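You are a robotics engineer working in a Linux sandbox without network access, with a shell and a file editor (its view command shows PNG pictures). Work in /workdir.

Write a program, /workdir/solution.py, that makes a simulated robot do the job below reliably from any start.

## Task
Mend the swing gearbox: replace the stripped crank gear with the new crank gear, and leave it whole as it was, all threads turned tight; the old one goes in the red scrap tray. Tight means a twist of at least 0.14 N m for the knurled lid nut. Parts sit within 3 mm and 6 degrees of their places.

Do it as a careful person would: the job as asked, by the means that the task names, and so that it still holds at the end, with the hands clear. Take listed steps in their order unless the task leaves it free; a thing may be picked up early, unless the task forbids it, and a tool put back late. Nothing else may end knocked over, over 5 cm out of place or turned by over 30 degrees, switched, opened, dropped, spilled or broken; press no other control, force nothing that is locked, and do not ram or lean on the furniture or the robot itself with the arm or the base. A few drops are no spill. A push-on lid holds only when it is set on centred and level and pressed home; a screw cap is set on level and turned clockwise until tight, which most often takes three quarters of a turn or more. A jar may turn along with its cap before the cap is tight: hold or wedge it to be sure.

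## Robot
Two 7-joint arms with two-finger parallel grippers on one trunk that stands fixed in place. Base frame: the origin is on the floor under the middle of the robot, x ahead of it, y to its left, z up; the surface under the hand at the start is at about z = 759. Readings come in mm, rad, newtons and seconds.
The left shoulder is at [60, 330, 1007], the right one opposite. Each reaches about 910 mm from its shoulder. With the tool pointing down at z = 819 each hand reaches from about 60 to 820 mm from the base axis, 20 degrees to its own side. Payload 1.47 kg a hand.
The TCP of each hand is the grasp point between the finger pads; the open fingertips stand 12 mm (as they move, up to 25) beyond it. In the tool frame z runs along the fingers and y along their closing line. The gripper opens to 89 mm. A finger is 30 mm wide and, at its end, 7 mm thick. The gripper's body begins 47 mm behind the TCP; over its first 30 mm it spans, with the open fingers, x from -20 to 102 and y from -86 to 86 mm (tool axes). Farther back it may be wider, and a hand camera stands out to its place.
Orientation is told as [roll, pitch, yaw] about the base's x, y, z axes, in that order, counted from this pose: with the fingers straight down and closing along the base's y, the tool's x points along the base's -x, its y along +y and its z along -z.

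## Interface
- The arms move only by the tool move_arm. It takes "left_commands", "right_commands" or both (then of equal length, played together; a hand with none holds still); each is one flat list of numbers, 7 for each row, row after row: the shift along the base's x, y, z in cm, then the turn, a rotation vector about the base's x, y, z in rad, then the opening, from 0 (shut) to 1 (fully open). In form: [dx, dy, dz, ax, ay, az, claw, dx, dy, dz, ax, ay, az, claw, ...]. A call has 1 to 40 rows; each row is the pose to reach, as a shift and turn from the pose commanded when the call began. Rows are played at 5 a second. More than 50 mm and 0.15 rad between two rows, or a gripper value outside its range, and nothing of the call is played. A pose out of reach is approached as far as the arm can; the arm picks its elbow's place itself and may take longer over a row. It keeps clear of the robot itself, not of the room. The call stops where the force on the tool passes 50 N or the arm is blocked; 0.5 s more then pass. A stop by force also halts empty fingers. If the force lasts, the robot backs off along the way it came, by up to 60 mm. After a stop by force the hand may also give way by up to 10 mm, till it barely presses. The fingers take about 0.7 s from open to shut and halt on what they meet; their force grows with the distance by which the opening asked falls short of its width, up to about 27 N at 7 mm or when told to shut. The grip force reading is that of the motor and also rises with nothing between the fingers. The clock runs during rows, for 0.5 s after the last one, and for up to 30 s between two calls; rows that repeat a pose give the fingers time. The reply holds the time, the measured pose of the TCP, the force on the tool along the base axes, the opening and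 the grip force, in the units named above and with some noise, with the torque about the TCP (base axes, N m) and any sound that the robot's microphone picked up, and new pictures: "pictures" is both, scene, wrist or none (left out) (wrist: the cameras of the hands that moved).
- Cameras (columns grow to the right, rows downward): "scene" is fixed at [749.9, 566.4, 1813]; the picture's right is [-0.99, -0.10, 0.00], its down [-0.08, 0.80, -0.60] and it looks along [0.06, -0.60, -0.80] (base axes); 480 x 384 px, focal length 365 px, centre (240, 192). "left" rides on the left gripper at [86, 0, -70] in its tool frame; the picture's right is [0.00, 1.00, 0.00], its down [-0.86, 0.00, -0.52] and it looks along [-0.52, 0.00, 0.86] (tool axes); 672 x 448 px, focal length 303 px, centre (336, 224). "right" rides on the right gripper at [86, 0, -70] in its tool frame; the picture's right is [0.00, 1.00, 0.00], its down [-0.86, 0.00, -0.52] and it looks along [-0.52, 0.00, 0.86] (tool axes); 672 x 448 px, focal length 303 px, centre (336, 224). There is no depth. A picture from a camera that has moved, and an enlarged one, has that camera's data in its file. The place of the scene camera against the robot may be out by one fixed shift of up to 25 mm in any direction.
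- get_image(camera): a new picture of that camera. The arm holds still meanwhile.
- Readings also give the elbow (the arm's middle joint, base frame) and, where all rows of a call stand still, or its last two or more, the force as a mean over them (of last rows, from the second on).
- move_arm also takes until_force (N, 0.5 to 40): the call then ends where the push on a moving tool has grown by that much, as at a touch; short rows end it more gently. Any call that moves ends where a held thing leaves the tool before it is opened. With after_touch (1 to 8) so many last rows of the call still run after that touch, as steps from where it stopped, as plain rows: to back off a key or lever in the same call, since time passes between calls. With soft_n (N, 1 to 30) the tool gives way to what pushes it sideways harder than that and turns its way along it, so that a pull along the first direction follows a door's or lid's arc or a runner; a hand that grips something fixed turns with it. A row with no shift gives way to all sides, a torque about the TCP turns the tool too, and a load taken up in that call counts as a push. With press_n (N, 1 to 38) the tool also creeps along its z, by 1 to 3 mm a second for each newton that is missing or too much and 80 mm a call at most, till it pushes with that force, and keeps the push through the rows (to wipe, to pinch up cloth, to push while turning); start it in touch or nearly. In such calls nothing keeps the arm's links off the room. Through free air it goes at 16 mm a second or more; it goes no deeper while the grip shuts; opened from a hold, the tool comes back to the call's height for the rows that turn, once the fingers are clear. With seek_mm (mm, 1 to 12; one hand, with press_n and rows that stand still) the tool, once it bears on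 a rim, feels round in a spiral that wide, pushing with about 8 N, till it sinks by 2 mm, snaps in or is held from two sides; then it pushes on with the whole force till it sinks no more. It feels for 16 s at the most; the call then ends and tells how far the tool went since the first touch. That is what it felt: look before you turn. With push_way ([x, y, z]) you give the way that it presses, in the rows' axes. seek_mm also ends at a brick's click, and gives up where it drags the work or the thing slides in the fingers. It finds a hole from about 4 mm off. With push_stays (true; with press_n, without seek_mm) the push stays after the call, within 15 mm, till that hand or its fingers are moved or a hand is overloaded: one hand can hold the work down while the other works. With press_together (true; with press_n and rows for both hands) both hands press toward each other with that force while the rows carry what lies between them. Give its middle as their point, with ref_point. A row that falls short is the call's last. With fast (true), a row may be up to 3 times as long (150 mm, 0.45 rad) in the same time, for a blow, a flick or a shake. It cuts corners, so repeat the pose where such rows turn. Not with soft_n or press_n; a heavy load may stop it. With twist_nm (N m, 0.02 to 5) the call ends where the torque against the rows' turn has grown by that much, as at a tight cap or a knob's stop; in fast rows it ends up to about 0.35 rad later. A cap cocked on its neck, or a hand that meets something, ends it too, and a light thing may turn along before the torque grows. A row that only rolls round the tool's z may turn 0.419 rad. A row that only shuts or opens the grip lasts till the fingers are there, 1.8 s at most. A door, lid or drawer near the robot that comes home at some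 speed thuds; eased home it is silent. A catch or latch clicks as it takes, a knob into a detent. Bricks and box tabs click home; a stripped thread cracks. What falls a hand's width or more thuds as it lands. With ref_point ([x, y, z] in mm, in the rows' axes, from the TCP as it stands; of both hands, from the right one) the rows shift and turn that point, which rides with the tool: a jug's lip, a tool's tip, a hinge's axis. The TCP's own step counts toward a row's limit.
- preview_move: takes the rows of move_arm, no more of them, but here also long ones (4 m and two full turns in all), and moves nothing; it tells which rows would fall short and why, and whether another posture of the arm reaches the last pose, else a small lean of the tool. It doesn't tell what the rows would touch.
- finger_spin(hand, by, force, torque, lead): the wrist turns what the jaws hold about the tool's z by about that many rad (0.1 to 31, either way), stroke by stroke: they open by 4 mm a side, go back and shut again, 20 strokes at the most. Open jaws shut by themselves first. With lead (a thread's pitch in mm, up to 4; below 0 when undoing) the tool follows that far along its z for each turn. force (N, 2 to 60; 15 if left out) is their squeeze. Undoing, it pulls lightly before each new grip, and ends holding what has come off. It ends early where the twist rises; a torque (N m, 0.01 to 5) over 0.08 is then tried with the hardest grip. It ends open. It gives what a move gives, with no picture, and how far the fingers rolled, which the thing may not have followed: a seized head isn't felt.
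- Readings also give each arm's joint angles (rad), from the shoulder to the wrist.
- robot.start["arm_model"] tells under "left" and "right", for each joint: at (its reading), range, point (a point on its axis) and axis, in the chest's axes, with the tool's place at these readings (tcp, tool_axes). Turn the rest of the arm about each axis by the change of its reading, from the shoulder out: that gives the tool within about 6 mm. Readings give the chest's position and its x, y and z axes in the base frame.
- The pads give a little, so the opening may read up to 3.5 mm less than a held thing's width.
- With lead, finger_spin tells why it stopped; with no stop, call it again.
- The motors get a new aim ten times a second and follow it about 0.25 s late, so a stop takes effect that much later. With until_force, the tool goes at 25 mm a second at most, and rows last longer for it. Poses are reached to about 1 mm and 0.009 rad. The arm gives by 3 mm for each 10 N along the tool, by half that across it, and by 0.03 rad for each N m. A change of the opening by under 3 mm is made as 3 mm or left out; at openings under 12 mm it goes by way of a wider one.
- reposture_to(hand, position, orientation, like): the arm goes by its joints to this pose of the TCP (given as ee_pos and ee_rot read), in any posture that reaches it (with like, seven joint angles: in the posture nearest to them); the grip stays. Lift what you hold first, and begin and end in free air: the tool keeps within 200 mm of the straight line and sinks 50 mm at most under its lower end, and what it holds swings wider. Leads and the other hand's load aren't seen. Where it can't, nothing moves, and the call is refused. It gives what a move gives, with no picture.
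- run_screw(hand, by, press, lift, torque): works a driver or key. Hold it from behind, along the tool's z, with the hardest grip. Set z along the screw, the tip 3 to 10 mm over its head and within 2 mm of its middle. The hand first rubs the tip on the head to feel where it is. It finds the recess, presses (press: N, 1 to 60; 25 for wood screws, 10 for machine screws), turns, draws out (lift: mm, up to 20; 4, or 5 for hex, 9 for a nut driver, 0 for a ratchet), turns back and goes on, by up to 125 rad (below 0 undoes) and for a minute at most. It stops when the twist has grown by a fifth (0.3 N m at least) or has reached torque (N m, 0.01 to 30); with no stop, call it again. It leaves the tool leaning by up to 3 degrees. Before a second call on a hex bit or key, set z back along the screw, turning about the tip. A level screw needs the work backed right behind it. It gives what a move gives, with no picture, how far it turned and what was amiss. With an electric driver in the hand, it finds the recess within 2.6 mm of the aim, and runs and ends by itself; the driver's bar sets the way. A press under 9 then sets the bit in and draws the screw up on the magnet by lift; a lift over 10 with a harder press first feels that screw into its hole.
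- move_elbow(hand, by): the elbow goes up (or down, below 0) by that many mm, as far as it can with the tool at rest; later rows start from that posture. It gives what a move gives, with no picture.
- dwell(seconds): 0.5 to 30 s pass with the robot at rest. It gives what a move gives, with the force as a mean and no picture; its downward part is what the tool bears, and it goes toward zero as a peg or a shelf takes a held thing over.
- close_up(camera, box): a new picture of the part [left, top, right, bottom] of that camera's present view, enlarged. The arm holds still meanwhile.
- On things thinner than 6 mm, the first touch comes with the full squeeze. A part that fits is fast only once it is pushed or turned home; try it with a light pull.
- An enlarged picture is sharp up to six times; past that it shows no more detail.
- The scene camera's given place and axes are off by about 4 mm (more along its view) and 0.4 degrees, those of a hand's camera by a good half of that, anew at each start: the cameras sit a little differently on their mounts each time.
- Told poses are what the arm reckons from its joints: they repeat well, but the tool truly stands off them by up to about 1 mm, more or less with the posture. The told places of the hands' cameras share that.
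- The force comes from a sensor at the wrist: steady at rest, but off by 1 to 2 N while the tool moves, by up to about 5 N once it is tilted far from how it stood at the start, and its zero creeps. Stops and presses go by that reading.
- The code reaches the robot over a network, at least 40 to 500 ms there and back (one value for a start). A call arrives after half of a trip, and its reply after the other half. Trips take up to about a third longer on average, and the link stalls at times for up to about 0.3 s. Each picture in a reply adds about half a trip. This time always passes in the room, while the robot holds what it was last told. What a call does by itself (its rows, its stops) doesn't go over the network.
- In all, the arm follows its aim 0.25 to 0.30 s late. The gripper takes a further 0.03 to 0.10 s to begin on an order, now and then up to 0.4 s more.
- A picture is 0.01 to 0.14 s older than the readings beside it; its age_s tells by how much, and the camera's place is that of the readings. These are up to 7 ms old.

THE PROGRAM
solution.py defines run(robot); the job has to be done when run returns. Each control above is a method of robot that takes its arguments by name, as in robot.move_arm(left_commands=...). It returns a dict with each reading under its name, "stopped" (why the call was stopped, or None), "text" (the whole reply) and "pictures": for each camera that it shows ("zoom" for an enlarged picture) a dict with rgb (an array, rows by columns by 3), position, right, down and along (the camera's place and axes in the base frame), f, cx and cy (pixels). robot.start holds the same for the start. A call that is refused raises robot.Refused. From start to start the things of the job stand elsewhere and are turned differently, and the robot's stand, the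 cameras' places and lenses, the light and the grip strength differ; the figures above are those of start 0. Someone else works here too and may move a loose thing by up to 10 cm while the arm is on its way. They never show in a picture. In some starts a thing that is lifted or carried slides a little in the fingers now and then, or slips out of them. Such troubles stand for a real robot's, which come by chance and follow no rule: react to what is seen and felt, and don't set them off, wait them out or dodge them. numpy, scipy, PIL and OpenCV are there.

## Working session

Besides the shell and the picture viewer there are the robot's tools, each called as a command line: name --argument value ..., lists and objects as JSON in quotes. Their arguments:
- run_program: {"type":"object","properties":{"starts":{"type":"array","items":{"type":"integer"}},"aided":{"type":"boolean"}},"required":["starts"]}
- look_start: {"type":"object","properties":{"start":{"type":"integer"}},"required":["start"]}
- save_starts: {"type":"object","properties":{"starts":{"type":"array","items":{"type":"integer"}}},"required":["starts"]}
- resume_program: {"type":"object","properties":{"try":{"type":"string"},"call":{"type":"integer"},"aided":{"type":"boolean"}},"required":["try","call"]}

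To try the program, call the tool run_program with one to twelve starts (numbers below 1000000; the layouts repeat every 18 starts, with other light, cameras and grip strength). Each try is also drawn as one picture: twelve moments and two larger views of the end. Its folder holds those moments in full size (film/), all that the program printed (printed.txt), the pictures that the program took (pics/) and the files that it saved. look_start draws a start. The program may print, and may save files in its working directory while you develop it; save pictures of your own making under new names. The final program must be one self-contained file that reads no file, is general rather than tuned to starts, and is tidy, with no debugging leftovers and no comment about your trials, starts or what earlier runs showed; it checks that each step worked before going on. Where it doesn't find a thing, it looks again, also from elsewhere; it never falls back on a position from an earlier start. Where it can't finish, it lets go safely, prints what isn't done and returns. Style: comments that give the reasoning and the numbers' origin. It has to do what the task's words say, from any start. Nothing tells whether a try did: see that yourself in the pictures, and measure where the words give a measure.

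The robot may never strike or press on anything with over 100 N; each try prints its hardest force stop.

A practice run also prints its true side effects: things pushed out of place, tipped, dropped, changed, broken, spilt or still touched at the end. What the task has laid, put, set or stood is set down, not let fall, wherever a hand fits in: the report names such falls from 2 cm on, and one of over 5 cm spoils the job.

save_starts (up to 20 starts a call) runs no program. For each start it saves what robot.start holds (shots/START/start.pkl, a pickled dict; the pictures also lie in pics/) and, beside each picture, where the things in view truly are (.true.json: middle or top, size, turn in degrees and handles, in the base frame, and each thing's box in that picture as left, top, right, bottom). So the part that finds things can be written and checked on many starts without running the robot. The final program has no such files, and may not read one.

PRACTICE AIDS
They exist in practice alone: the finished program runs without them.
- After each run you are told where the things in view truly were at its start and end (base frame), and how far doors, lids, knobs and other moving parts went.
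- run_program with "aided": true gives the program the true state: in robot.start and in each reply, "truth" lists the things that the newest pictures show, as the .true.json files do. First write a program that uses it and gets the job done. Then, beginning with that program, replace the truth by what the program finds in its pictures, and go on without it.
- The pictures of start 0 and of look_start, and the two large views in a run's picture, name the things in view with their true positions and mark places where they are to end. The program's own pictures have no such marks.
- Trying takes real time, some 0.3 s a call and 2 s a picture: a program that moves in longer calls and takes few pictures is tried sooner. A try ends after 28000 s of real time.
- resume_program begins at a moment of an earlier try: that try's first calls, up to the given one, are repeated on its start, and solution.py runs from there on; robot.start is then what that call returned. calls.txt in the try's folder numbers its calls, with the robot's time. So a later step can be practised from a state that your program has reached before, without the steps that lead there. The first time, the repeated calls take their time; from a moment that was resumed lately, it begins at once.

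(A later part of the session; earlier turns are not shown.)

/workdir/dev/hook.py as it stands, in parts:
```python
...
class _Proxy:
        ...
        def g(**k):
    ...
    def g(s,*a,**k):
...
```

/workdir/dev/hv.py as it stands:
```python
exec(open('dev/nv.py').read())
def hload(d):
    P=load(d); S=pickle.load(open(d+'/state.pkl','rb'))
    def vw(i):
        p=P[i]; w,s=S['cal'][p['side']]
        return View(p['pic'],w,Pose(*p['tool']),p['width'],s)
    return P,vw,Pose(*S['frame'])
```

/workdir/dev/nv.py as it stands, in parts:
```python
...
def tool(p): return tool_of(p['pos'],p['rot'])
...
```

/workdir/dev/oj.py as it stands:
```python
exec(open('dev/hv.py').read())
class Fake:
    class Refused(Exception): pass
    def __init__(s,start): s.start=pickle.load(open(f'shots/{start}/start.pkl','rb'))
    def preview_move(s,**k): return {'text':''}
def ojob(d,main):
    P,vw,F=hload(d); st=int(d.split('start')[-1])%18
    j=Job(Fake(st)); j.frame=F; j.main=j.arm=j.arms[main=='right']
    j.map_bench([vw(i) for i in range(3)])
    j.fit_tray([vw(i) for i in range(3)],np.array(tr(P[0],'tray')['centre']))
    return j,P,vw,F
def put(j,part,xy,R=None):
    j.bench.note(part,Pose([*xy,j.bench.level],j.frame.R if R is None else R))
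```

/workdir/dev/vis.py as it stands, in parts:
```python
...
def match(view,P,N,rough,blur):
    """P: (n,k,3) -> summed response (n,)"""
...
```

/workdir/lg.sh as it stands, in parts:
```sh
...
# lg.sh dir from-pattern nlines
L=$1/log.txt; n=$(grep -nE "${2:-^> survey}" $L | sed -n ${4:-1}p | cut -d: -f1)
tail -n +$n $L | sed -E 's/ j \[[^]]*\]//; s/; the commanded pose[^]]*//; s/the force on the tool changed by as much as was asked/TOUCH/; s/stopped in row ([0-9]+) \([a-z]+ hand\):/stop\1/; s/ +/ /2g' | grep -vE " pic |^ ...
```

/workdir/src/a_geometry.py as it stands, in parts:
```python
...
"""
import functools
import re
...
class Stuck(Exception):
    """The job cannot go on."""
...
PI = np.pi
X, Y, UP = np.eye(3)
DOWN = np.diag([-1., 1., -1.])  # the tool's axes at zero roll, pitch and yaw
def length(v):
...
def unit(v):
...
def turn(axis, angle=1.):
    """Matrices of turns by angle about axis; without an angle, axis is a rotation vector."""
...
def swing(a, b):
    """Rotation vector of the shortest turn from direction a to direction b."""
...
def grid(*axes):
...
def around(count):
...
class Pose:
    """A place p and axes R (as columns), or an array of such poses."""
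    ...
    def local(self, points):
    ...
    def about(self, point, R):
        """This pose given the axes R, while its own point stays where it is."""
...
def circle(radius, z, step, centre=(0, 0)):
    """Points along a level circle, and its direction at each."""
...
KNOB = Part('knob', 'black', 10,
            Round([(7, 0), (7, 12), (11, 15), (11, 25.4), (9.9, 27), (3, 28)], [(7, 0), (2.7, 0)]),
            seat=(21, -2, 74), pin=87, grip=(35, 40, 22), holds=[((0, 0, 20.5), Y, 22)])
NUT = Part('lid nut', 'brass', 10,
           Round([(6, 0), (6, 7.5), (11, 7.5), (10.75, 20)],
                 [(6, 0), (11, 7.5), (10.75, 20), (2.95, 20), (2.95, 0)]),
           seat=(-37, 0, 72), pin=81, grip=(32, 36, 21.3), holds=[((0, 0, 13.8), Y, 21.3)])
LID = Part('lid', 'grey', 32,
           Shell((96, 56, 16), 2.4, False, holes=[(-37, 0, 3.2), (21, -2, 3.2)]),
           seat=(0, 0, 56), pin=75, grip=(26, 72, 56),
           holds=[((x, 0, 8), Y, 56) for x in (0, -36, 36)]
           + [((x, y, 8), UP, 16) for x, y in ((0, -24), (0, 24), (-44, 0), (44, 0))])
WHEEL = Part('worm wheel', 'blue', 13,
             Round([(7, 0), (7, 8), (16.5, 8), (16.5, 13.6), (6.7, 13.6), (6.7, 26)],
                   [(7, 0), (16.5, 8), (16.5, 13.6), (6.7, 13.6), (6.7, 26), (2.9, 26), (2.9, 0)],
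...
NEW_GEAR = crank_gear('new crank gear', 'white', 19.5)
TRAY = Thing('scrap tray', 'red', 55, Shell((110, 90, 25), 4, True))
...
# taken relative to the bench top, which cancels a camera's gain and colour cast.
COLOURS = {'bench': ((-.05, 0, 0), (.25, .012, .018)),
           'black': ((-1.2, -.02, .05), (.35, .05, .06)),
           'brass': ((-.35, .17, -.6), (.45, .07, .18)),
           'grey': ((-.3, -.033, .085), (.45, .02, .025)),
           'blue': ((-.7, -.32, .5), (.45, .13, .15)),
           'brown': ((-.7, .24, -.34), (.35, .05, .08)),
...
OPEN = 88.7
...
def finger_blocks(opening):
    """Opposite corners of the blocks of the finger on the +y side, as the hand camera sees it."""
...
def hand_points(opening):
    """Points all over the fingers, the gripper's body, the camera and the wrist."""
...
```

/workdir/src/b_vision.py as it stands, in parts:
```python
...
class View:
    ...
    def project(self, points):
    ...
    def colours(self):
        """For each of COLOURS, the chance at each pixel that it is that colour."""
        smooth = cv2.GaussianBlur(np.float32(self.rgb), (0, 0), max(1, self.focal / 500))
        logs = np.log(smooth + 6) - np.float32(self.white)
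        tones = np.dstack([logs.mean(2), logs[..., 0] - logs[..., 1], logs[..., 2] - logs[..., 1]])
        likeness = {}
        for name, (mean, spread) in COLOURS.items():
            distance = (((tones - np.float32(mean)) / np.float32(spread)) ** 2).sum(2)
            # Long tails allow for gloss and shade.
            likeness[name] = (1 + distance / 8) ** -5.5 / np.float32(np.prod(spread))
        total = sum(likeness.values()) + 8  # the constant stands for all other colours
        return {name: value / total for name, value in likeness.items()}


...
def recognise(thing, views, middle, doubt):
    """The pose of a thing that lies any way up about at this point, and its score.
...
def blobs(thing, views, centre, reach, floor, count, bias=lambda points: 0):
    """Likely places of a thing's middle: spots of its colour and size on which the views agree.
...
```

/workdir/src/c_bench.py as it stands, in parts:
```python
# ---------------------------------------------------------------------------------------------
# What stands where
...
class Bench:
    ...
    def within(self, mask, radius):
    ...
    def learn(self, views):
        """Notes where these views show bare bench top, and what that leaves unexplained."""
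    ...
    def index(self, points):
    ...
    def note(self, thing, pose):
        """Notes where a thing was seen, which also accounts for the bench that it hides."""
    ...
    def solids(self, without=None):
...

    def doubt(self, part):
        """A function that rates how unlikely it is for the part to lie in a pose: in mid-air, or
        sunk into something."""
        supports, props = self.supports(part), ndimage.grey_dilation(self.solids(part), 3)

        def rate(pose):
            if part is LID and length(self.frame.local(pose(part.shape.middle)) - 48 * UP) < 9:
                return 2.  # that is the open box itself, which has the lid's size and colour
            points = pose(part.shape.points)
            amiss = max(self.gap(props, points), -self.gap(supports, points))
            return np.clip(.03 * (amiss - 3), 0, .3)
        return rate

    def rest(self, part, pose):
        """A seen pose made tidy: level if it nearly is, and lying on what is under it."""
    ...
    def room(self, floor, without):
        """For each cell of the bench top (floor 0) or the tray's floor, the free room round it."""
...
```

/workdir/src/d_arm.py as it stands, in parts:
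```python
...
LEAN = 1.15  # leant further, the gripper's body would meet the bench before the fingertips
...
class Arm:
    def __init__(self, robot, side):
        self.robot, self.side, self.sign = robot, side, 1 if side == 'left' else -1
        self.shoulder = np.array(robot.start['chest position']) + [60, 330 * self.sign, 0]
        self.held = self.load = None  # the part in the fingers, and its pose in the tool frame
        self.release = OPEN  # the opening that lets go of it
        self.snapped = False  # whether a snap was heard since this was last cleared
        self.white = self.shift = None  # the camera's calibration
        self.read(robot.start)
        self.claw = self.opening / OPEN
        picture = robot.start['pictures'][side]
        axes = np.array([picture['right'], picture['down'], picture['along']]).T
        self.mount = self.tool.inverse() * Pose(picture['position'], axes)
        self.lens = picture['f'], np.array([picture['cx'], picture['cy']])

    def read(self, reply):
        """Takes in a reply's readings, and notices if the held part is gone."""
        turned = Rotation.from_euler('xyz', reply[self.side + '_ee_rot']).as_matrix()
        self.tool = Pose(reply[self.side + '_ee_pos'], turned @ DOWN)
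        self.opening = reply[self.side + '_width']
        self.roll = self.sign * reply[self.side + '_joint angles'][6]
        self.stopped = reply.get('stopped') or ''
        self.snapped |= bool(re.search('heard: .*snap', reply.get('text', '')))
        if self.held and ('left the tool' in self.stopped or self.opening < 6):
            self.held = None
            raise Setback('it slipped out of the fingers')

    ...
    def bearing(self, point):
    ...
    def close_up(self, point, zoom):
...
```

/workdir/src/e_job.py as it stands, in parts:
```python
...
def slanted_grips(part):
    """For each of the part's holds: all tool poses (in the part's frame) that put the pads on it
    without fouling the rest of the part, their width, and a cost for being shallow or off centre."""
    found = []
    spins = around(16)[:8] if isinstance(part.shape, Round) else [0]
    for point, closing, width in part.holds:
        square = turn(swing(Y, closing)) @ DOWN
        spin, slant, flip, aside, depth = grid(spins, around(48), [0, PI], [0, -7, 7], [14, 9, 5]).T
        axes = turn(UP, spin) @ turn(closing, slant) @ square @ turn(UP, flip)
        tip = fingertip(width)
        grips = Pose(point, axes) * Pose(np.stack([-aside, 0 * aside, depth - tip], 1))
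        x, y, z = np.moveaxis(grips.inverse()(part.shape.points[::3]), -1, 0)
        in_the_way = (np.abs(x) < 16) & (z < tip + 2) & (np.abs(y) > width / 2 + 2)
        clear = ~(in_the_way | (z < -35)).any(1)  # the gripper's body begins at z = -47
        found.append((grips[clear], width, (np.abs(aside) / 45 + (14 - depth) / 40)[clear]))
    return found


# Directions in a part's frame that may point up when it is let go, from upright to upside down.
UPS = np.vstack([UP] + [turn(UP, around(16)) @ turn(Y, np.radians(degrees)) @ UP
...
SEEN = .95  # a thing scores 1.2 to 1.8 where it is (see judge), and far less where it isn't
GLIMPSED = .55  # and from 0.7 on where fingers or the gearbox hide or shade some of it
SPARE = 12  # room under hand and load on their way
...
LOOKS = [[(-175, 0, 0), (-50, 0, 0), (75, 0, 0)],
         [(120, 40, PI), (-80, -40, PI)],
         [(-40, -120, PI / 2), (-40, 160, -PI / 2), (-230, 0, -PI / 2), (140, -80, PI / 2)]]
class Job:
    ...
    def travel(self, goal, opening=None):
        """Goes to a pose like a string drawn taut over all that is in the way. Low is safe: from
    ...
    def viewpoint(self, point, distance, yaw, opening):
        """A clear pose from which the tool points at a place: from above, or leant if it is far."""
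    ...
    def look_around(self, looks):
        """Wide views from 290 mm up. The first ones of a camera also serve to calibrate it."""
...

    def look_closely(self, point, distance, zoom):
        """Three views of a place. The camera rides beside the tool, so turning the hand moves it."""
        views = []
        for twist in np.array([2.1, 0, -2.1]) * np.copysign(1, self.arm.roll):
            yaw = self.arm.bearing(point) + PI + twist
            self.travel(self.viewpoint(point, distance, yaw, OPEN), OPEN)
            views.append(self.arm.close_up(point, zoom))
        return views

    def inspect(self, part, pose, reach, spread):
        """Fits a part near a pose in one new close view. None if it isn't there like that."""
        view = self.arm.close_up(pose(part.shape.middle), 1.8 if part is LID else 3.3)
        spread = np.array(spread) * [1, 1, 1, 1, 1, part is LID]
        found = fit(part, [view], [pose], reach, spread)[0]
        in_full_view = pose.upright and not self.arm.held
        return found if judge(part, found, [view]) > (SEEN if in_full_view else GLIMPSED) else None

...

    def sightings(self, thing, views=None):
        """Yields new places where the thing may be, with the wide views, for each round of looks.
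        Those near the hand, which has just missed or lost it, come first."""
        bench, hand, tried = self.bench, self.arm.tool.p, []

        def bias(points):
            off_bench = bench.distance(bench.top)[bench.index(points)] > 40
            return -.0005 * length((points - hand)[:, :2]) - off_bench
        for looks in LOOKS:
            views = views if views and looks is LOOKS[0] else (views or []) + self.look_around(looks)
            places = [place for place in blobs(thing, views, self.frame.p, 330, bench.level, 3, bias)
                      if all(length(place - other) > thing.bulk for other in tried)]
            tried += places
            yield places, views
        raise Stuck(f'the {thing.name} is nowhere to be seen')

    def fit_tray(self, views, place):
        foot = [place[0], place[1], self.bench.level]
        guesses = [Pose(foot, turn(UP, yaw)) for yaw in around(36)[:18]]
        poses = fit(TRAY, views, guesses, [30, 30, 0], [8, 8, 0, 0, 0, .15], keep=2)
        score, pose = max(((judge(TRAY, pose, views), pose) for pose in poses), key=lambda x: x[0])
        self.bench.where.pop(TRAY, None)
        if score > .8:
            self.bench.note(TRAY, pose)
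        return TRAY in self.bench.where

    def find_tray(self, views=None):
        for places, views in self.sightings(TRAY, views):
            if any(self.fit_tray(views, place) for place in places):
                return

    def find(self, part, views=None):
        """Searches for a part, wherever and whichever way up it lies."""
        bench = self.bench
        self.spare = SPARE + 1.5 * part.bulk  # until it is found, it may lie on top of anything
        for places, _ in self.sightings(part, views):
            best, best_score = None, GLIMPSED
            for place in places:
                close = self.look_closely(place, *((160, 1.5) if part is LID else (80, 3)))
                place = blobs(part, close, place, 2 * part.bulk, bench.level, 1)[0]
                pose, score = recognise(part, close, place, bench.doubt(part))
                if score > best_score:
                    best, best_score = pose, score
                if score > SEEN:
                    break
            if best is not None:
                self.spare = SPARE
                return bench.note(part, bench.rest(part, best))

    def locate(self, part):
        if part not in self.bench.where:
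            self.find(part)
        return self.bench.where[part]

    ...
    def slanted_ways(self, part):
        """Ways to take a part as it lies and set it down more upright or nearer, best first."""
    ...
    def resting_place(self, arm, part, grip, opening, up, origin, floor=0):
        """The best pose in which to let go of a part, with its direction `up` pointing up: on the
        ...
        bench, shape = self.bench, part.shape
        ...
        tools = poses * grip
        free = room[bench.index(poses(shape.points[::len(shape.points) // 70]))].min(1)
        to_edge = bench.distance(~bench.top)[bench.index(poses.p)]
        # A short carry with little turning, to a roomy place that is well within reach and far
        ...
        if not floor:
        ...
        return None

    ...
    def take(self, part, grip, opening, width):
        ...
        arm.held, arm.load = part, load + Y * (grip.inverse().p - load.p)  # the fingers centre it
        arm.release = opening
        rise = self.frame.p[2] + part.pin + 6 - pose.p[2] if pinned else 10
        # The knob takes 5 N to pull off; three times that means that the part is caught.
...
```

View /tmp/m.png

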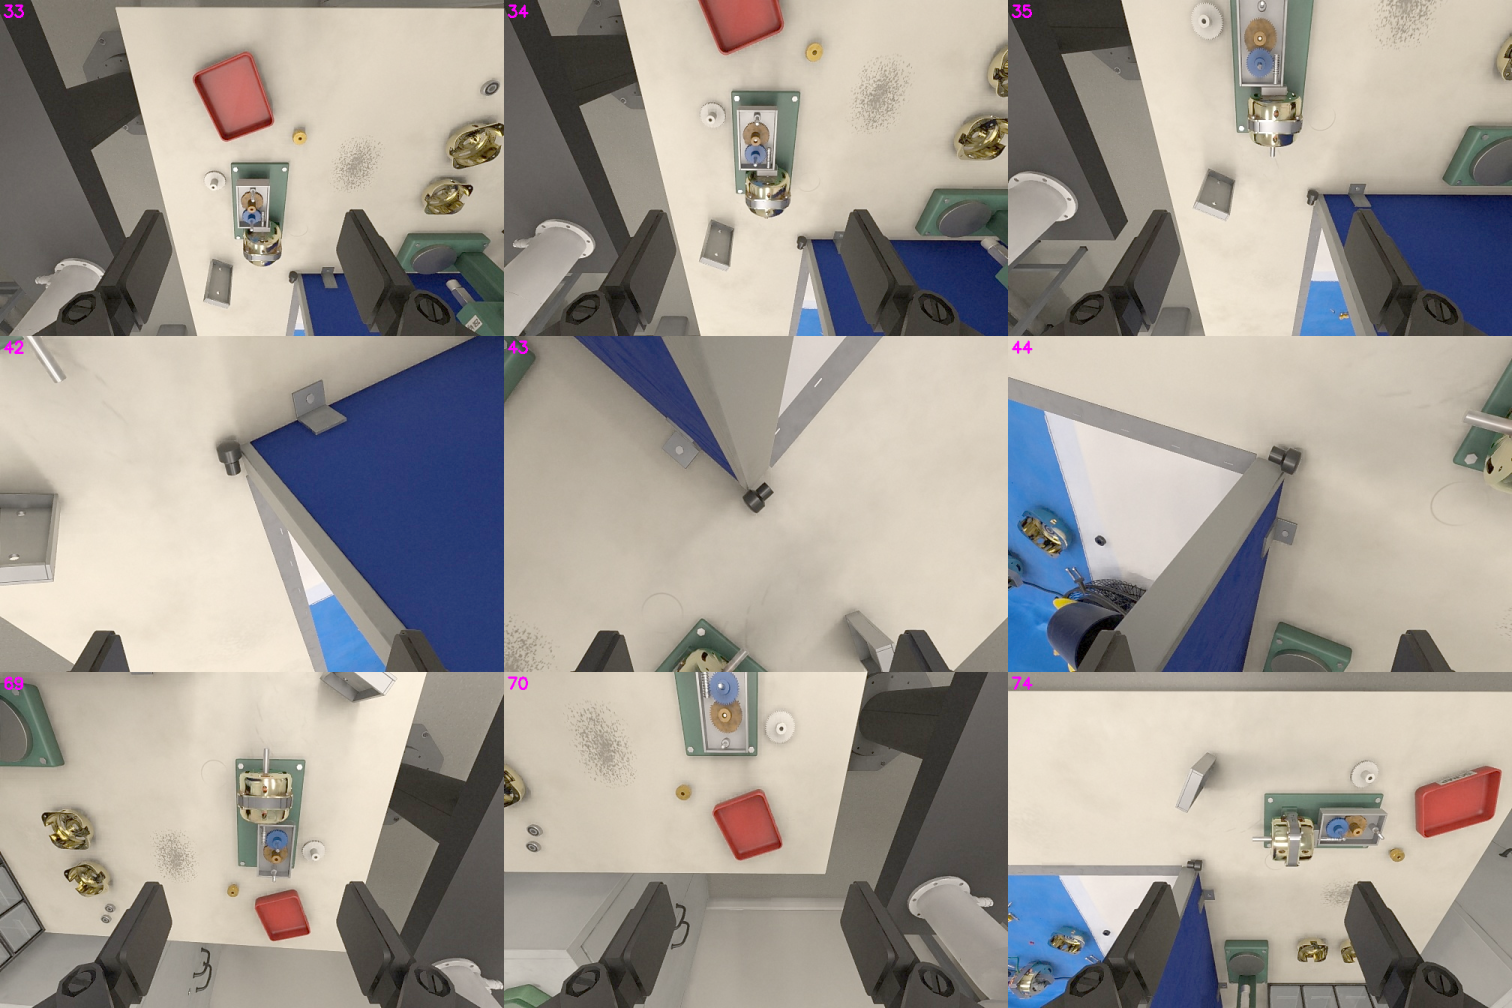

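```bash
cd /workdir && cat > /tmp/a.py <<'E'
exec(open('dev/oj.py').read())
ims=[]
for d,m in (('runs/036_start2','left'),('runs/036_start1','right'),('runs/035_start15','right'),('runs/035_start10','right')):
    j,P,vw,F=ojob(d,m); b=j.bench
    for k in (0,1):
        if k:
            if '2' != d[-1]: continue
            b.learn([vw(i) for i in (69,70,71,72,73,74)])
        im=np.zeros(b.top.shape+(3,),'u1'); im[b.top]=200; im[b.clutter]=(0,160,255); im[b.tall]=(0,0,200); im[b.solids()>0]=(0,150,0); ims.append(im)
    if d[-1]=='2':
        for i in (33,34,35,74):
            v=vw(i); c=np.array(tr(P[i],'lid')['centre']); x,y=v.project(c).astype(int)
            logs=np.log(cv2.blur(v.rgb,(5,5))[y,x]+6.)-v.white; print(i,c,logs.mean().round(2),(logs[0]-logs[1]).round(3),(logs[2]-logs[1]).round(3),{k:round(float(a[y,x]),2) for k,a in v.colours.items() if a[y,x]>.05})
cv2.imwrite('/tmp/m.png',cv2.resize(np.hstack(ims),None,fx=.8,fy=.8))
E
python /tmp/a.py
```

```text
33 [ 435. -268.  807.] -0.66 -0.002 0.005 {'bench': 0.76, 'black': 0.15, 'white': 0.05}
34 [ 435. -268.  807.] -0.64 -0.004 0.018 {'bench': 0.75, 'black': 0.13, 'white': 0.08}
35 [ 435. -268.  807.] -0.69 -0.009 0.023 {'bench': 0.39, 'black': 0.32, 'grey': 0.09, 'white': 0.18}
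74 [ 435. -268.  807.] -0.02 -0.032 0.099 {'grey': 0.98}
```

View /tmp/m.png

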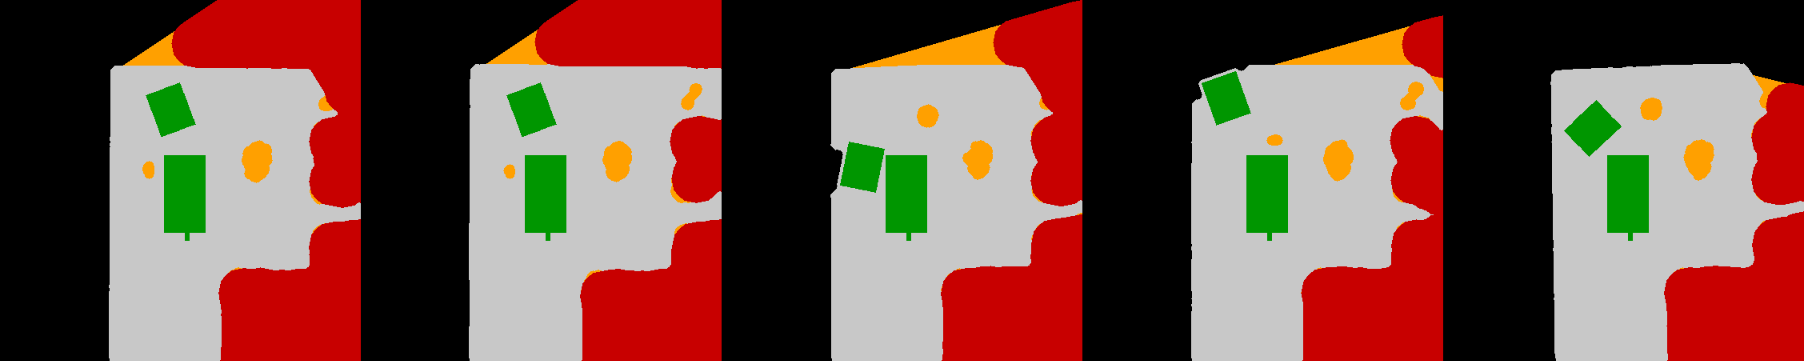

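```bash
cd /workdir && python - <<'E'
def sub(f,old,new):
    s=open(f).read(); assert s.count(old)==1,(f,old,s.count(old)); open(f,'w').write(s.replace(old,new))
def between(f,a,b,new):
    s=open(f).read(); i=s.index(a); k=s.index(b,i); open(f,'w').write(s[:i]+new+s[k:])
A,B,C,D,J=['src/'+n for n in 'a_geometry.py b_vision.py c_bench.py d_arm.py e_job.py'.split()]
between(A,"COLOURS = {","\n\n\n# ----","""COLOURS = [('bench', (-.05, 0, 0), (.25, .012, .018)),
           ('black', (-1.2, -.02, .05), (.35, .05, .06)),
           ('brass', (-.35, .17, -.6), (.45, .07, .18)),
           ('grey', (-.3, -.033, .085), (.45, .02, .025)),
           ('grey', (-.65, -.005, .02), (.18, .02, .03)),  # an upright face, lit by the bench
           ('blue', (-.7, -.32, .5), (.45, .13, .15)),
           ('brown', (-.7, .24, -.34), (.35, .05, .08)),
           ('white', (0, -.017, .04), (.22, .012, .015)),
           ('green', (-.8, -.24, -.02), (.4, .07, .04)),
           ('red', (-.75, .75, .04), (.45, .2, .09))]""")
between(B,"        likeness = {}","        total = sum(likeness","""        likeness = collections.Counter()
        for name, mean, spread in COLOURS:
            distance = (((tones - np.float32(mean)) / np.float32(spread)) ** 2).sum(2)
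            # Long tails allow for gloss and shade.
            likeness[name] += (1 + distance / 8) ** -5.5 / np.float32(np.prod(spread))
""")
sub(A,"import functools","import collections\nimport functools")
E
cat > /tmp/a.py <<'E'
exec(open('dev/oj.py').read())
import re
def finds(d):
    out=[];cur=None
    for l in open(d+'/log.txt'):
        m=re.match(r' *> find (lid nut|lid|knob|worm wheel|new crank gear|stripped crank gear) *$',l)
        if m: cur=[m[1],[]]; out.append(cur)
        m=re.search(r'pic (\d+)',l)
        if m and cur and len(cur[1])<3: cur[1].append(int(m[1]))
    return out
K={p.name:k for k,p in PARTS.items()}
for d in sorted(glob.glob('runs/03[0-6]_*')):
    if not os.path.exists(d+'/log.txt') : continue
    fs=[f for f in finds(d) if len(f[1])==3]
    if not fs: continue
    try: j,P,vw,F=ojob(d,'right')
    except Exception as e: print(d,e); continue
    b=j.bench; last=None
    for n,ii in fs:
        o=tr(P[ii[1]],K[n]) or tr(P[ii[0]],K[n])
        if not o: continue
        c=np.array(o['centre'])
        if last is not None and length(c-last)<2: continue
        last=c
        V=[vw(i) for i in ii]
        off=b.distance(b.top)
        pl=blobs(PARTS[K[n]],V,F.p,330,b.level,4,lambda p:-.0005*length((p-c)[:,:2]).clip(60)-(off[b.index(p)]>40))
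        print(d[5:],n,F.local(c).round(),[int(length(p-c)) for p in pl])
E
python /tmp/a.py
```

```text
030_start1 lid [-171.  -74.    9.] [24, 40, 159, 176]
030_start1 lid [-179.  -93.    9.] [23, 43, 178, 169]
030_start3 lid nut [-52. -90.  10.] [10, 50, 87, 13]
032_start5 lid [-0.  0. 62.] [67, 51, 364, 302]
032_start7 lid [-10. -16.  65.] [67, 62, 344, 110]
032_start8 lid [ 1.  0. 63.] [69, 61, 315, 254]
032_start8 worm wheel [ -15. -147.   12.] [7, 59, 114, 18]
032_start8 lid [164. -71.   7.] [3, 93, 246, 219]
035_start13 knob [ -17. -124.   14.] [5, 159, 415, 48]
035_start14 knob [ 124. -100.   14.] [2, 32, 319, 303]
035_start15 new crank gear [-114.   83.   13.] [11, 53, 20, 98]
036_start1 lid [-15. -12.  75.] [23, 82, 356, 294]
036_start1 lid [-117.  -67.   23.] [21, 49, 110, 468]
036_start1 lid [-102.  -35.   22.] [35, 36, 97, 444]
036_start2 lid [  73. -159.    9.] [21, 147, 203, 180]
036_start2 lid [170. -88.   9.] [8, 98, 259, 123]
036_start2 lid [170. -21.  13.] [16, 211, 81, 212]
036_start2 lid [227. -75.  49.] [46, 40, 209, 109]
036_start3 stripped crank gear [-129.   17.   17.] [12, 89, 81, 221]
036_start3 worm wheel [ 34. -11.  60.] [15, 30, 63, 81]
036_start3 worm wheel [ 11. -47.  13.] [6, 41, 103, 95]
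```

```bash
cd /workdir && cat > /tmp/b.py <<'E'
exec(open('/tmp/a.py').read().split("K={")[0])
ims=[]
for d,k in (('runs/032_start5',0),('runs/032_start7',0),('runs/032_start8',0),('runs/036_start2',3)):
    j,P,vw,F=ojob(d,'right'); b=j.bench
    n,ii=[f for f in finds(d) if f[0]=='lid'][k]
    c=np.array(tr(P[ii[1]],'lid')['centre']); V=[vw(i) for i in ii]; off=b.distance(b.top)
    pl=blobs(LID,V,F.p,330,b.level,4,lambda p:-.0005*length((p-c)[:,:2]).clip(60)-(off[b.index(p)]>40))
    print(d,ii,F.local(c).round(),[F.local(p).round() for p in pl])
    row=[]
    for v in V:
        im=v.rgb[:,:,::-1].copy(); g=v.colours['grey']; im[...,2]=np.maximum(im[...,2]*(1-g),255*g); im[...,0]=im[...,0]*(1-g)
        for q,p in enumerate(pl[:3]): cv2.circle(im,tuple(int(x) for x in v.project(p)),4+4*q,(255,0,0),2)
        row.append(im)
    ims.append(np.hstack(row))
cv2.imwrite('/tmp/m.png',cv2.resize(np.vstack(ims),None,fx=.7,fy=.7,interpolation=cv2.INTER_AREA))
E
python /tmp/b.py
```

```text
runs/032_start5 [26, 27, 28] [-0.  0. 62.] [array([40.,  3.,  8.]), array([-40.,   3.,  96.]), array([345., 117.,  64.]), array([283.,  99., 104.])]
runs/032_start7 [24, 25, 26] [-10. -16.  65.] [array([18.,  6.,  8.]), array([-54.,   6., 104.]), array([315., 100.,  80.]), array([82.,  6.,  8.])]
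runs/032_start8 [12, 13, 14] [ 1.  0. 63.] [array([42.,  6.,  8.]), array([-46.,  -2., 104.]), array([299.,  99.,  88.]), array([235.,  92., 104.])]
runs/036_start2 [33, 34, 35] [227. -75.  49.] [array([266., -83.,  24.]), array([202., -67.,  80.]), array([323., 109.,  80.]), array([ 193., -163.,  104.])]
```

View /tmp/m.png

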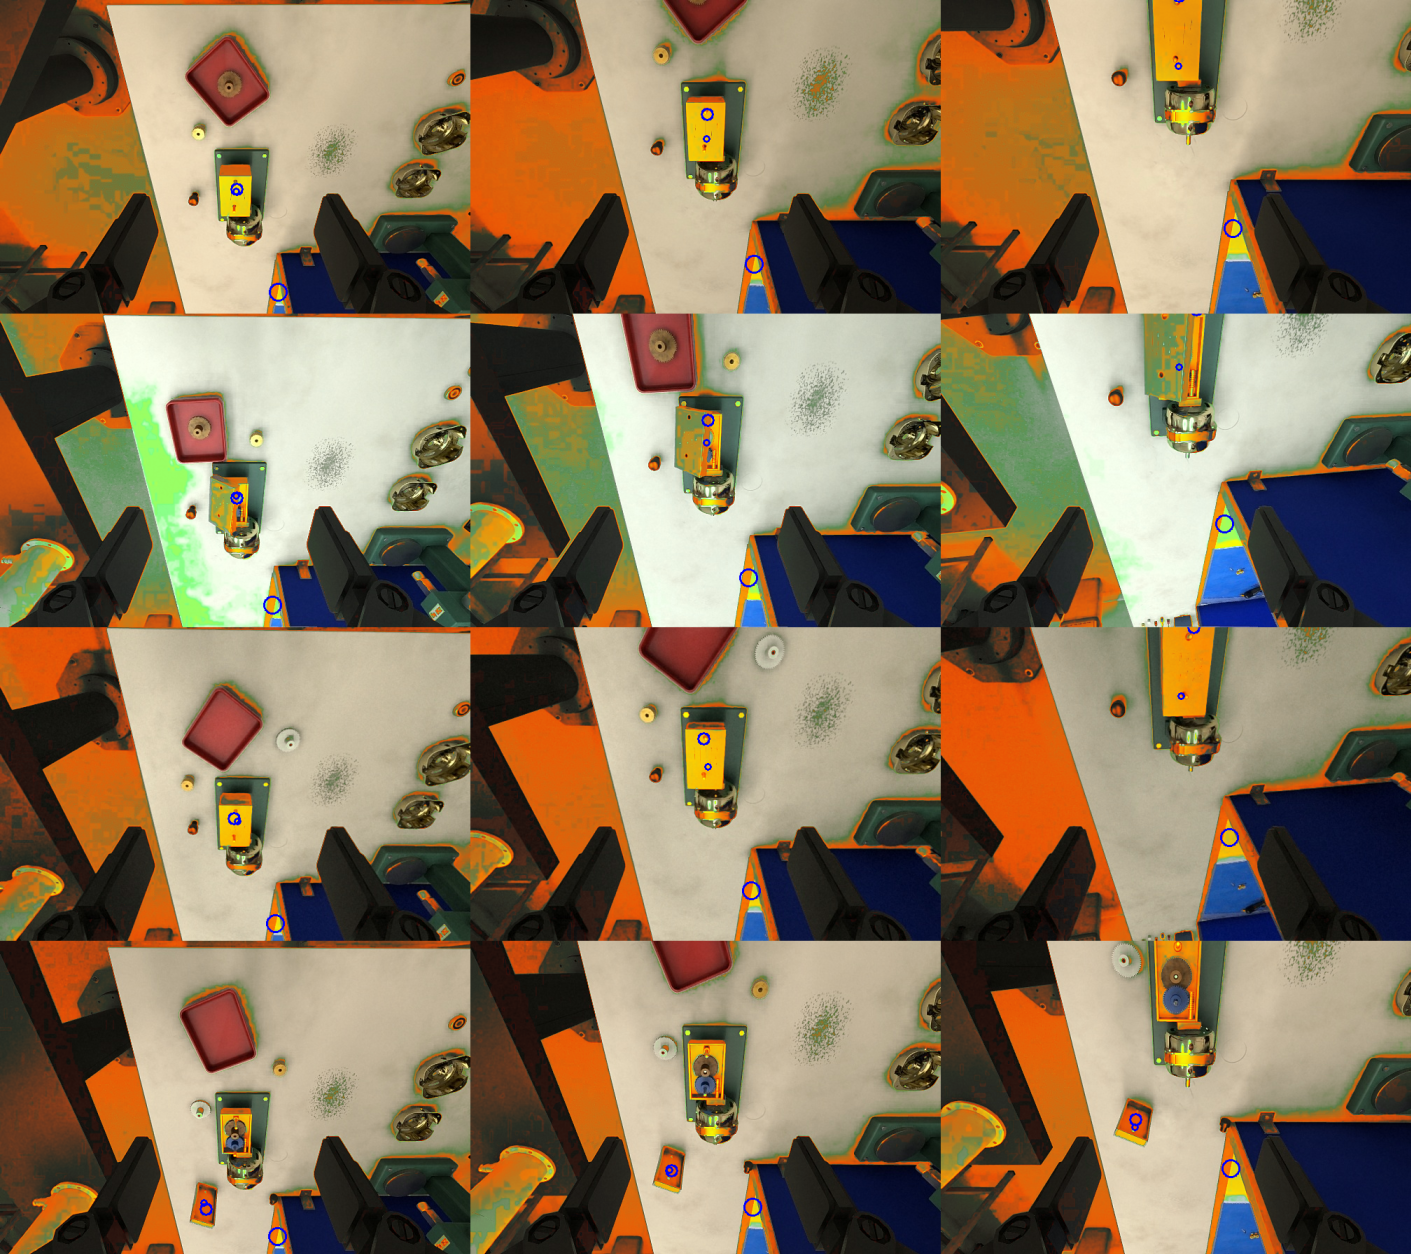

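```bash
cd /workdir && cat > dev/ed.py <<'E'
def sub(f,old,new):
    s=open(f).read(); assert s.count(old)==1,(f,old,s.count(old)); open(f,'w').write(s.replace(old,new))
def between(f,a,b,new):
    s=open(f).read(); assert s.count(a)==1,(a,s.count(a)); i=s.index(a); k=s.index(b,i); open(f,'w').write(s[:i]+new+s[k:])
A,B,C,D,J=['src/'+n for n in 'a_geometry.py b_vision.py c_bench.py d_arm.py e_job.py'.split()]
E
python - <<'E'
exec(open('dev/ed.py').read())
# --- search
sub(C,"""    def doubt(self, part):""",'''    def bias(self, thing, near):
        """A function that rates places for a thing's middle: not off the bench, within a solid or
        in mid-air, and rather near the given point and away from the furniture."""
        solids, size = self.solids(thing), thing.bulk + 1
        low = ndimage.grey_erosion(solids, 3)
        high = ndimage.grey_dilation(solids, size) + 1.6 * thing.bulk
        odds = -.15 * self.within(self.tall, 20) - (self.distance(self.top) > 40)

        def rate(points):
            cells, heights = self.index(points), points[:, 2] - self.level
            return (odds[cells] - ((heights < low[cells]) | (heights > high[cells]))
                    - .0005 * length((points - near)[:, :2]))
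        return rate

    def doubt(self, part):''')
between(J,"    def sightings(self","    def fit_tray(",'''    def sightings(self, thing, views=None):
        """Yields places where the thing may be, each with the wide views so far, looking farther
        as they run out. Those near the hand, which has just missed or lost it, come first."""
        bench, hand, tried = self.bench, self.arm.tool.p, []
        for looks in LOOKS:
            if not (views and looks is LOOKS[0]):
                views = (views or []) + self.look_around(looks)
            for place in blobs(thing, views, self.frame.p, 330, bench.level, 3, bench.bias(thing, hand)):
                if all(length(place - other) > thing.bulk for other in tried):
                    tried.append(place)
                    yield place, views

''')
between(J,"    def find_tray(self","    def locate(",'''    def find_tray(self, views=None):
        if not any(self.fit_tray(views, place) for place, views in self.sightings(TRAY, views)):
            raise Stuck('the scrap tray is nowhere to be seen')

    def find(self, part, views=None):
        """Searches for a part, wherever and whichever way up it lies. A poor match is only taken
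        once all other places have been tried."""
        bench, best, best_score = self.bench, None, GLIMPSED
        self.spare = SPARE + 1.5 * part.bulk  # until it is found, it may lie on top of anything
        for place, _ in self.sightings(part, views):
            close = self.look_closely(place, *((160, 1.5) if part is LID else (80, 3)))
            place, = blobs(part, close, place, 2 * part.bulk, bench.level, 1, bench.bias(part, place))
            pose, score = recognise(part, close, place, bench.doubt(part))
            if score > best_score:
                best, best_score = pose, score
            if score > SEEN:
                break
        if best is None:
            raise Stuck(f'the {part.name} is nowhere to be seen')
        self.spare = SPARE
        bench.note(part, bench.rest(part, best))

''')
between(J,"    def look_closely(self","    def inspect(",'''    def look_closely(self, point, distance, zoom):
        """Three views of a place. The camera rides beside the tool, so turning the hand moves it;
        it then sweeps a circle of 102 mm, which has to keep off the furniture."""
        views, aim = [], point
        if self.bench:
            roomy = self.bench.cells[~self.bench.within(self.bench.tall, 120)]
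            aim = np.append(roomy[np.argmin(length(roomy - point)), :2], point[2])
        for twist in np.array([2.1, 0, -2.1]) * np.copysign(1, self.arm.roll):
            yaw = self.arm.bearing(aim) + PI + twist
            self.travel(self.viewpoint(aim, distance, yaw, OPEN), OPEN)
            views.append(self.arm.close_up(point, zoom))
        return views

''')
# --- grips
between(J,"        in_the_way = (np.abs(x) < 16)","        found.append((grips[clear]",'''        fouled = z < -35  # the gripper's body begins at z = -47
        for low, high in finger_blocks(width + 16) + [[-2, 0, 0], [2, 2, 2]]:
            fouled |= (np.abs(x) < high[0]) & (np.abs(y) < high[1]) & (z < high[2])  \\
                & (np.abs(y) > width / 2 + 2)
        clear = ~fouled.any(1)
''')
between(J,"# Directions in a part's frame that may point up","# ------",'''def toppled(part, ups):
    """If a part is let go with one of these directions pointing up, the one that ends up so."""
    arms = part.shape.points - part.shape.points.mean(0)
    for _ in range(90):  # a degree at a time, it falls away from its lowest point
        lowest = arms[(ups @ arms.T).argmin(1)]
        ups = unit(ups + .0175 * unit(lowest - ups * (lowest * ups).sum(1)[:, None]))
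    return ups


@functools.lru_cache(None)
def rests(part):
    """Directions in a part's frame that may point up when it is let go, and a cost for how far
    from upright it then ends, even if it was tilted 6 degrees more, and how far it has to fall."""
    spins, tilts = grid(around(16), np.radians([0, 8, 16, *range(30, 181, 15)])).T
    ups, steeper = (turn(UP, spins) @ turn(Y, tilts + more) @ UP for more in (0, .1))
    ends = toppled(part, steeper)
    return ups, 3 * np.arccos(ends[:, 2]) + 1.5 * length(swing(ups, ends))


def best_rests(part, grips, opening):
    """For each grip, the best of these ways to set the part down before the hand meets the bench:
    the direction that is then up, and a cost, which is infinite if there is none."""
    ups, costs = rests(part)
    floor = (part.shape.points @ ups.T).min(0)
    lowest = np.array([(grip(hand_points(opening)) @ ups.T).min(0) for grip in grips])
    lean = np.arccos(np.clip(-grips.axis @ ups.T, -1, 1))
    costs = np.where((lowest < floor + 1.5) | (lean > LEAN), np.inf, costs + lean ** 2 / 2)
    return ups[costs.argmin(1)], costs.min(1)


''')
sub(A,"""           + [((x, y, 8), UP, 16) for x, y in ((0, -24), (0, 24), (-44, 0), (44, 0))])""",
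"""           + [((x, y, 8), UP, 16) for x, y in ((0, -24), (0, 24), (-44, 0), (44, 0))]
           + [((x, 0, 6), X, 2.4) for x in (-46.8, 46.8)]  # by one wall
           + [((x, y, 6), Y, 2.4) for x in (0, -27, 27) for y in (-26.8, 26.8)])""")
E
cat > /tmp/c.py <<'E'
exec(open('dev/oj.py').read())
for k in 'knob nut lid wheel old'.split():
    p=PARTS[k]
    for az in ((0,) if k!='lid' else (0,PI/2,PI/4)):
        t=np.radians([0,8,16,*range(30,181,15)]); ups=turn(UP,az)@turn(Y,t+.1)@UP if 0 else (turn(UP,az+0*t)@turn(Y,t+.1)@UP)
        print(k,dict(zip(np.degrees(t).round().astype(int).tolist(),np.degrees(np.arccos(toppled(p,ups)[:,2])).round().astype(int).tolist())))
    print([len(g.p) for g,w,c in slanted_grips(p)])
E
python /tmp/c.py
```

```text
knob {0: 1, 8: 1, 16: 0, 30: 75, 45: 76, 60: 75, 75: 75, 90: 89, 105: 89, 120: 90, 135: 179, 150: 180, 165: 179, 180: 180}
[6912]
nut {0: 0, 8: 0, 16: 1, 30: 56, 45: 57, 60: 56, 75: 91, 90: 91, 105: 90, 120: 91, 135: 180, 150: 180, 165: 179, 180: 179}
[6912]
lid {0: 1, 8: 0, 16: 0, 30: 1, 45: 1, 60: 6, 75: 90, 90: 96, 105: 175, 120: 180, 135: 179, 150: 180, 165: 179, 180: 179}
lid {0: 0, 8: 0, 16: 0, 30: 0, 45: 25, 60: 62, 75: 90, 90: 90, 105: 127, 120: 158, 135: 180, 150: 180, 165: 180, 180: 180}
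lid {0: 1, 8: 1, 16: 1, 30: 0, 45: 1, 60: 32, 75: 90, 90: 93, 105: 154, 120: 180, 135: 180, 150: 179, 165: 179, 180: 179}
[708, 570, 570, 432, 432, 510, 510, 0, 0, 0, 0, 0, 0, 0, 0]
wheel {0: 1, 8: 1, 16: 0, 30: 40, 45: 40, 60: 39, 75: 90, 90: 90, 105: 128, 120: 127, 135: 128, 150: 180, 165: 179, 180: 180}
[48, 6912]
old {0: 0, 8: 0, 16: 0, 30: 0, 45: 1, 60: 0, 75: 123, 90: 124, 105: 123, 120: 124, 135: 123, 150: 123, 165: 179, 180: 180}
[1132, 6912]
```

```bash
cd /workdir && python - <<'E'
exec(open('dev/ed.py').read())
between(J,"    arms = part.shape.points - part.shape.points.mean(0)","    return ups\n",'''    arms = part.shape.points - part.shape.points.mean(0)
    for _ in range(100):  # a degree at a time, it falls away from the middle of its lowest points
        heights = ups @ arms.T
        lowest = np.exp(2 * (heights.min(1, keepdims=True) - heights)) @ arms
        ups = unit(ups + .0175 * unit(lowest - ups * (lowest * ups).sum(1)[:, None]))
''')
sub(A,"((x, 0, 6), X, 2.4)","((x, 0, 1.5), X, 2.4)")
sub(A,"((x, y, 6), Y, 2.4)","((x, y, 1.5), Y, 2.4)")
sub(D,"""        self.release = OPEN  # the opening that lets go of it
""","""        self.width = self.release = OPEN  # its width between them, and the opening that lets go
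""")
sub(D,"self.opening < 6):","self.opening < 6 < self.width):")
sub(J,"        arm.release = opening\n","        arm.width, arm.release = width, opening\n")
sub(J,"""        free = room[bench.index(poses(shape.points[::len(shape.points) // 70]))].min(1)
""","""        # It needs room as it is let go, and also once it has toppled over its lowest point.
        fallen = Pose([0, 0, 0]).about(shape.points[np.argmin(shape.points @ up)],
                                       turn(swing(toppled(part, up[None])[0], up)))
        sample = shape.points[::len(shape.points) // 60]
        free = room[bench.index(poses(np.vstack([sample, fallen(sample)])))].min(1)
""")
E
python /tmp/c.py; cat > /tmp/d.py <<'E'
exec(open('dev/oj.py').read())
def show(j,part,n=5):
    t=time.time(); W=j.slanted_ways(part); print(len(W),round(time.time()-t,1))
    for arm,g,o,w,up in W[:n]:
        tool=j.bench.where[part]*g; t=time.time(); r=j.resting_place(arm,part,g,o,up,tool)
        print(' ',arm.side,g.p,'w',w,o,'tilt',round(np.degrees(np.arccos(up[2]))),'lean',round(np.degrees(PI-tool.tilt)),r and (j.frame.local(r.p).round(),round(np.degrees(PI-(r*g).tilt))),round(time.time()-t,1))
j,P,vw,F=ojob('runs/036_start1','right')
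put(j,KNOB,(521,-220)); put(j,NUT,(613,-26)); put(j,NEW_GEAR,(674,16))
views=[vw(i) for i in (29,30,31)]
p,s=recognise(LID,views,np.array([576.18,-24.2,774.2]),j.bench.doubt(LID))
j.bench.note(LID,j.bench.rest(LID,p)); show(j,LID)
j,P,vw,F=ojob('runs/036_start2','left')
put(j,NUT,(586,74)); put(j,NEW_GEAR,(439,-19))
j.bench.note(LID,Pose([347.6,-114,775],turn(UP,np.radians(49))@DOWN)); show(j,LID,8)
E
python /tmp/d.py
```

```text
knob {0: 0, 8: 0, 16: 78, 30: 78, 45: 77, 60: 78, 75: 79, 90: 78, 105: 79, 120: 78, 135: 179, 150: 180, 165: 179, 180: 180}
[6912]
nut {0: 0, 8: 0, 16: 60, 30: 60, 45: 61, 60: 62, 75: 87, 90: 86, 105: 87, 120: 86, 135: 179, 150: 180, 165: 179, 180: 180}
[6912]
lid {0: 0, 8: 0, 16: 0, 30: 0, 45: 1, 60: 0, 75: 179, 90: 180, 105: 179, 120: 180, 135: 179, 150: 180, 165: 179, 180: 180}
lid {0: 0, 8: 0, 16: 0, 30: 0, 45: 1, 60: 0, 75: 117, 90: 180, 105: 179, 120: 180, 135: 179, 150: 180, 165: 179, 180: 180}
lid {0: 0, 8: 1, 16: 0, 30: 1, 45: 0, 60: 1, 75: 96, 90: 130, 105: 179, 120: 179, 135: 180, 150: 179, 165: 180, 180: 180}
[708, 570, 570, 432, 432, 510, 510, 80, 80, 68, 68, 40, 40, 40, 40]
wheel {0: 0, 8: 0, 16: 0, 30: 34, 45: 33, 60: 34, 75: 33, 90: 130, 105: 131, 120: 130, 135: 131, 150: 130, 165: 179, 180: 180}
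[48, 6912]
old {0: 0, 8: 0, 16: 0, 30: 0, 45: 1, 60: 0, 75: 123, 90: 124, 105: 123, 120: 124, 135: 123, 150: 124, 165: 179, 180: 180}
[1132, 6912]
49 2.8
  left [ 46.8  -11.64 -10.9 ] w 2.4 18 tilt 60 lean 38 (array([-188.,  -49.,   24.]), 52) 0.1
  right [ 46.8  -11.64 -10.9 ] w 2.4 18 tilt 75 lean 38 (array([-166.,  -79.,   43.]), 43) 0.1
  right [ 46.8   -8.04 -13.49] w 2.4 18 tilt 75 lean 23 (array([-168.,  -61.,   43.]), 57) 0.1
  left [ 46.8  -11.64 -10.9 ] w 2.4 18 tilt 75 lean 38 (array([-166.,  -79.,   43.]), 43) 0.1
  left [ 46.8   -8.04 -13.49] w 2.4 18 tilt 75 lean 23 (array([-191.,  -36.,   43.]), 57) 0.1
165 2.2
  left [ 40.39 -26.8  -14.31] w 2.4 18 tilt 60 lean 60 (array([ 155., -114.,   42.]), 60) 0.1
  left [ 40.39  26.8  -14.31] w 2.4 18 tilt 60 lean 60 (array([ 107., -102.,   42.]), 60) 0.1
  right [ 40.39 -26.8  -14.31] w 2.4 18 tilt 60 lean 60 (array([  85., -102.,   42.]), 60) 0.2
  right [ 40.39  26.8  -14.31] w 2.4 18 tilt 60 lean 60 (array([ 107., -102.,   42.]), 60) 0.1
  left [-46.8    8.04 -13.49] w 2.4 18 tilt 75 lean 52 (array([  77., -110.,   43.]), 57) 0.1
  left [ 46.8    8.04 -13.49] w 2.4 18 tilt 75 lean 52 (array([  93., -121.,   43.]), 57) 0.1
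  right [ 46.8   -8.04 -13.49] w 2.4 18 tilt 75 lean 52 (array([  87., -121.,   43.]), 57) 0.1
  right [-46.8    8.04 -13.49] w 2.4 18 tilt 75 lean 52 (array([  77., -110.,   43.]), 57) 0.1
```

```bash
cd /workdir && python - <<'E'
exec(open('dev/ed.py').read())
between(J,"    for _ in range(100):  # a degree","        ups = unit(ups + .0175",'''    for _ in range(400):  # a degree at a time, it falls away from its lowest point
        lowest = arms[(ups @ arms.T).argmin(1)]
''')
E
python /tmp/c.py | cut -c1-150; python /tmp/d.py
```

```text
knob {0: 1, 8: 1, 16: 0, 30: 75, 45: 74, 60: 75, 75: 75, 90: 90, 105: 90, 120: 89, 135: 179, 150: 180, 165: 179, 180: 180}
[6912]
nut {0: 1, 8: 1, 16: 1, 30: 57, 45: 55, 60: 56, 75: 91, 90: 91, 105: 90, 120: 91, 135: 179, 150: 179, 165: 180, 180: 180}
[6912]
lid {0: 1, 8: 0, 16: 0, 30: 1, 45: 1, 60: 1, 75: 90, 90: 179, 105: 180, 120: 180, 135: 179, 150: 180, 165: 179, 180: 179}
lid {0: 1, 8: 1, 16: 1, 30: 1, 45: 1, 60: 0, 75: 90, 90: 90, 105: 180, 120: 180, 135: 180, 150: 179, 165: 180, 180: 179}
lid {0: 1, 8: 1, 16: 1, 30: 0, 45: 1, 60: 1, 75: 90, 90: 90, 105: 179, 120: 180, 135: 180, 150: 179, 165: 179, 180: 179}
[708, 570, 570, 432, 432, 510, 510, 80, 80, 68, 68, 40, 40, 40, 40]
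wheel {0: 1, 8: 1, 16: 0, 30: 40, 45: 39, 60: 40, 75: 89, 90: 89, 105: 128, 120: 128, 135: 129, 150: 180, 165: 179, 180: 180}
[48, 6912]
old {0: 0, 8: 0, 16: 0, 30: 0, 45: 1, 60: 0, 75: 124, 90: 123, 105: 124, 120: 123, 135: 124, 150: 124, 165: 180, 180: 179}
[1132, 6912]
49 2.5
  left [ 46.8  -11.64 -10.9 ] w 2.4 18 tilt 60 lean 38 (array([-188.,  -49.,   24.]), 52) 0.1
  right [ 46.8   -9.92 -12.31] w 2.4 18 tilt 90 lean 31 (array([-180.,  -24.,   28.]), 30) 0.2
  left [ 46.8   -9.92 -12.31] w 2.4 18 tilt 90 lean 31 (array([-179.,  -82.,   28.]), 30) 0.1
  left [ 46.8   -8.04 -13.49] w 2.4 18 tilt 90 lean 23 (array([-180.,  -24.,   28.]), 38) 0.1
  right [ 46.8   -8.84 -17.24] w 2.4 18 tilt 90 lean 16 (array([-168.,  -85.,   44.]), 49) 0.1
169 2.0
  left [ 40.39 -26.8  -14.31] w 2.4 18 tilt 60 lean 60 (array([ 155., -114.,   42.]), 60) 0.1
  left [ 40.39  26.8  -14.31] w 2.4 18 tilt 60 lean 60 (array([ 107., -102.,   42.]), 60) 0.1
  right [ 40.39 -26.8  -14.31] w 2.4 18 tilt 60 lean 60 (array([  85., -102.,   42.]), 60) 0.2
  right [ 40.39  26.8  -14.31] w 2.4 18 tilt 60 lean 60 (array([ 107., -102.,   42.]), 60) 0.1
  left [-46.8    8.04 -13.49] w 2.4 18 tilt 90 lean 52 (array([  71., -110.,   28.]), 38) 0.1
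  left [ 46.8    8.04 -13.49] w 2.4 18 tilt 90 lean 52 (array([154., -85.,  28.]), 38) 0.1
  left [ 46.8   -6.32 -18.23] w 2.4 18 tilt 90 lean 38 (array([  86., -121.,   28.]), 53) 0.1
  right [ 46.8   -8.04 -13.49] w 2.4 18 tilt 90 lean 52 (array([  86., -121.,   28.]), 38) 0.1
```

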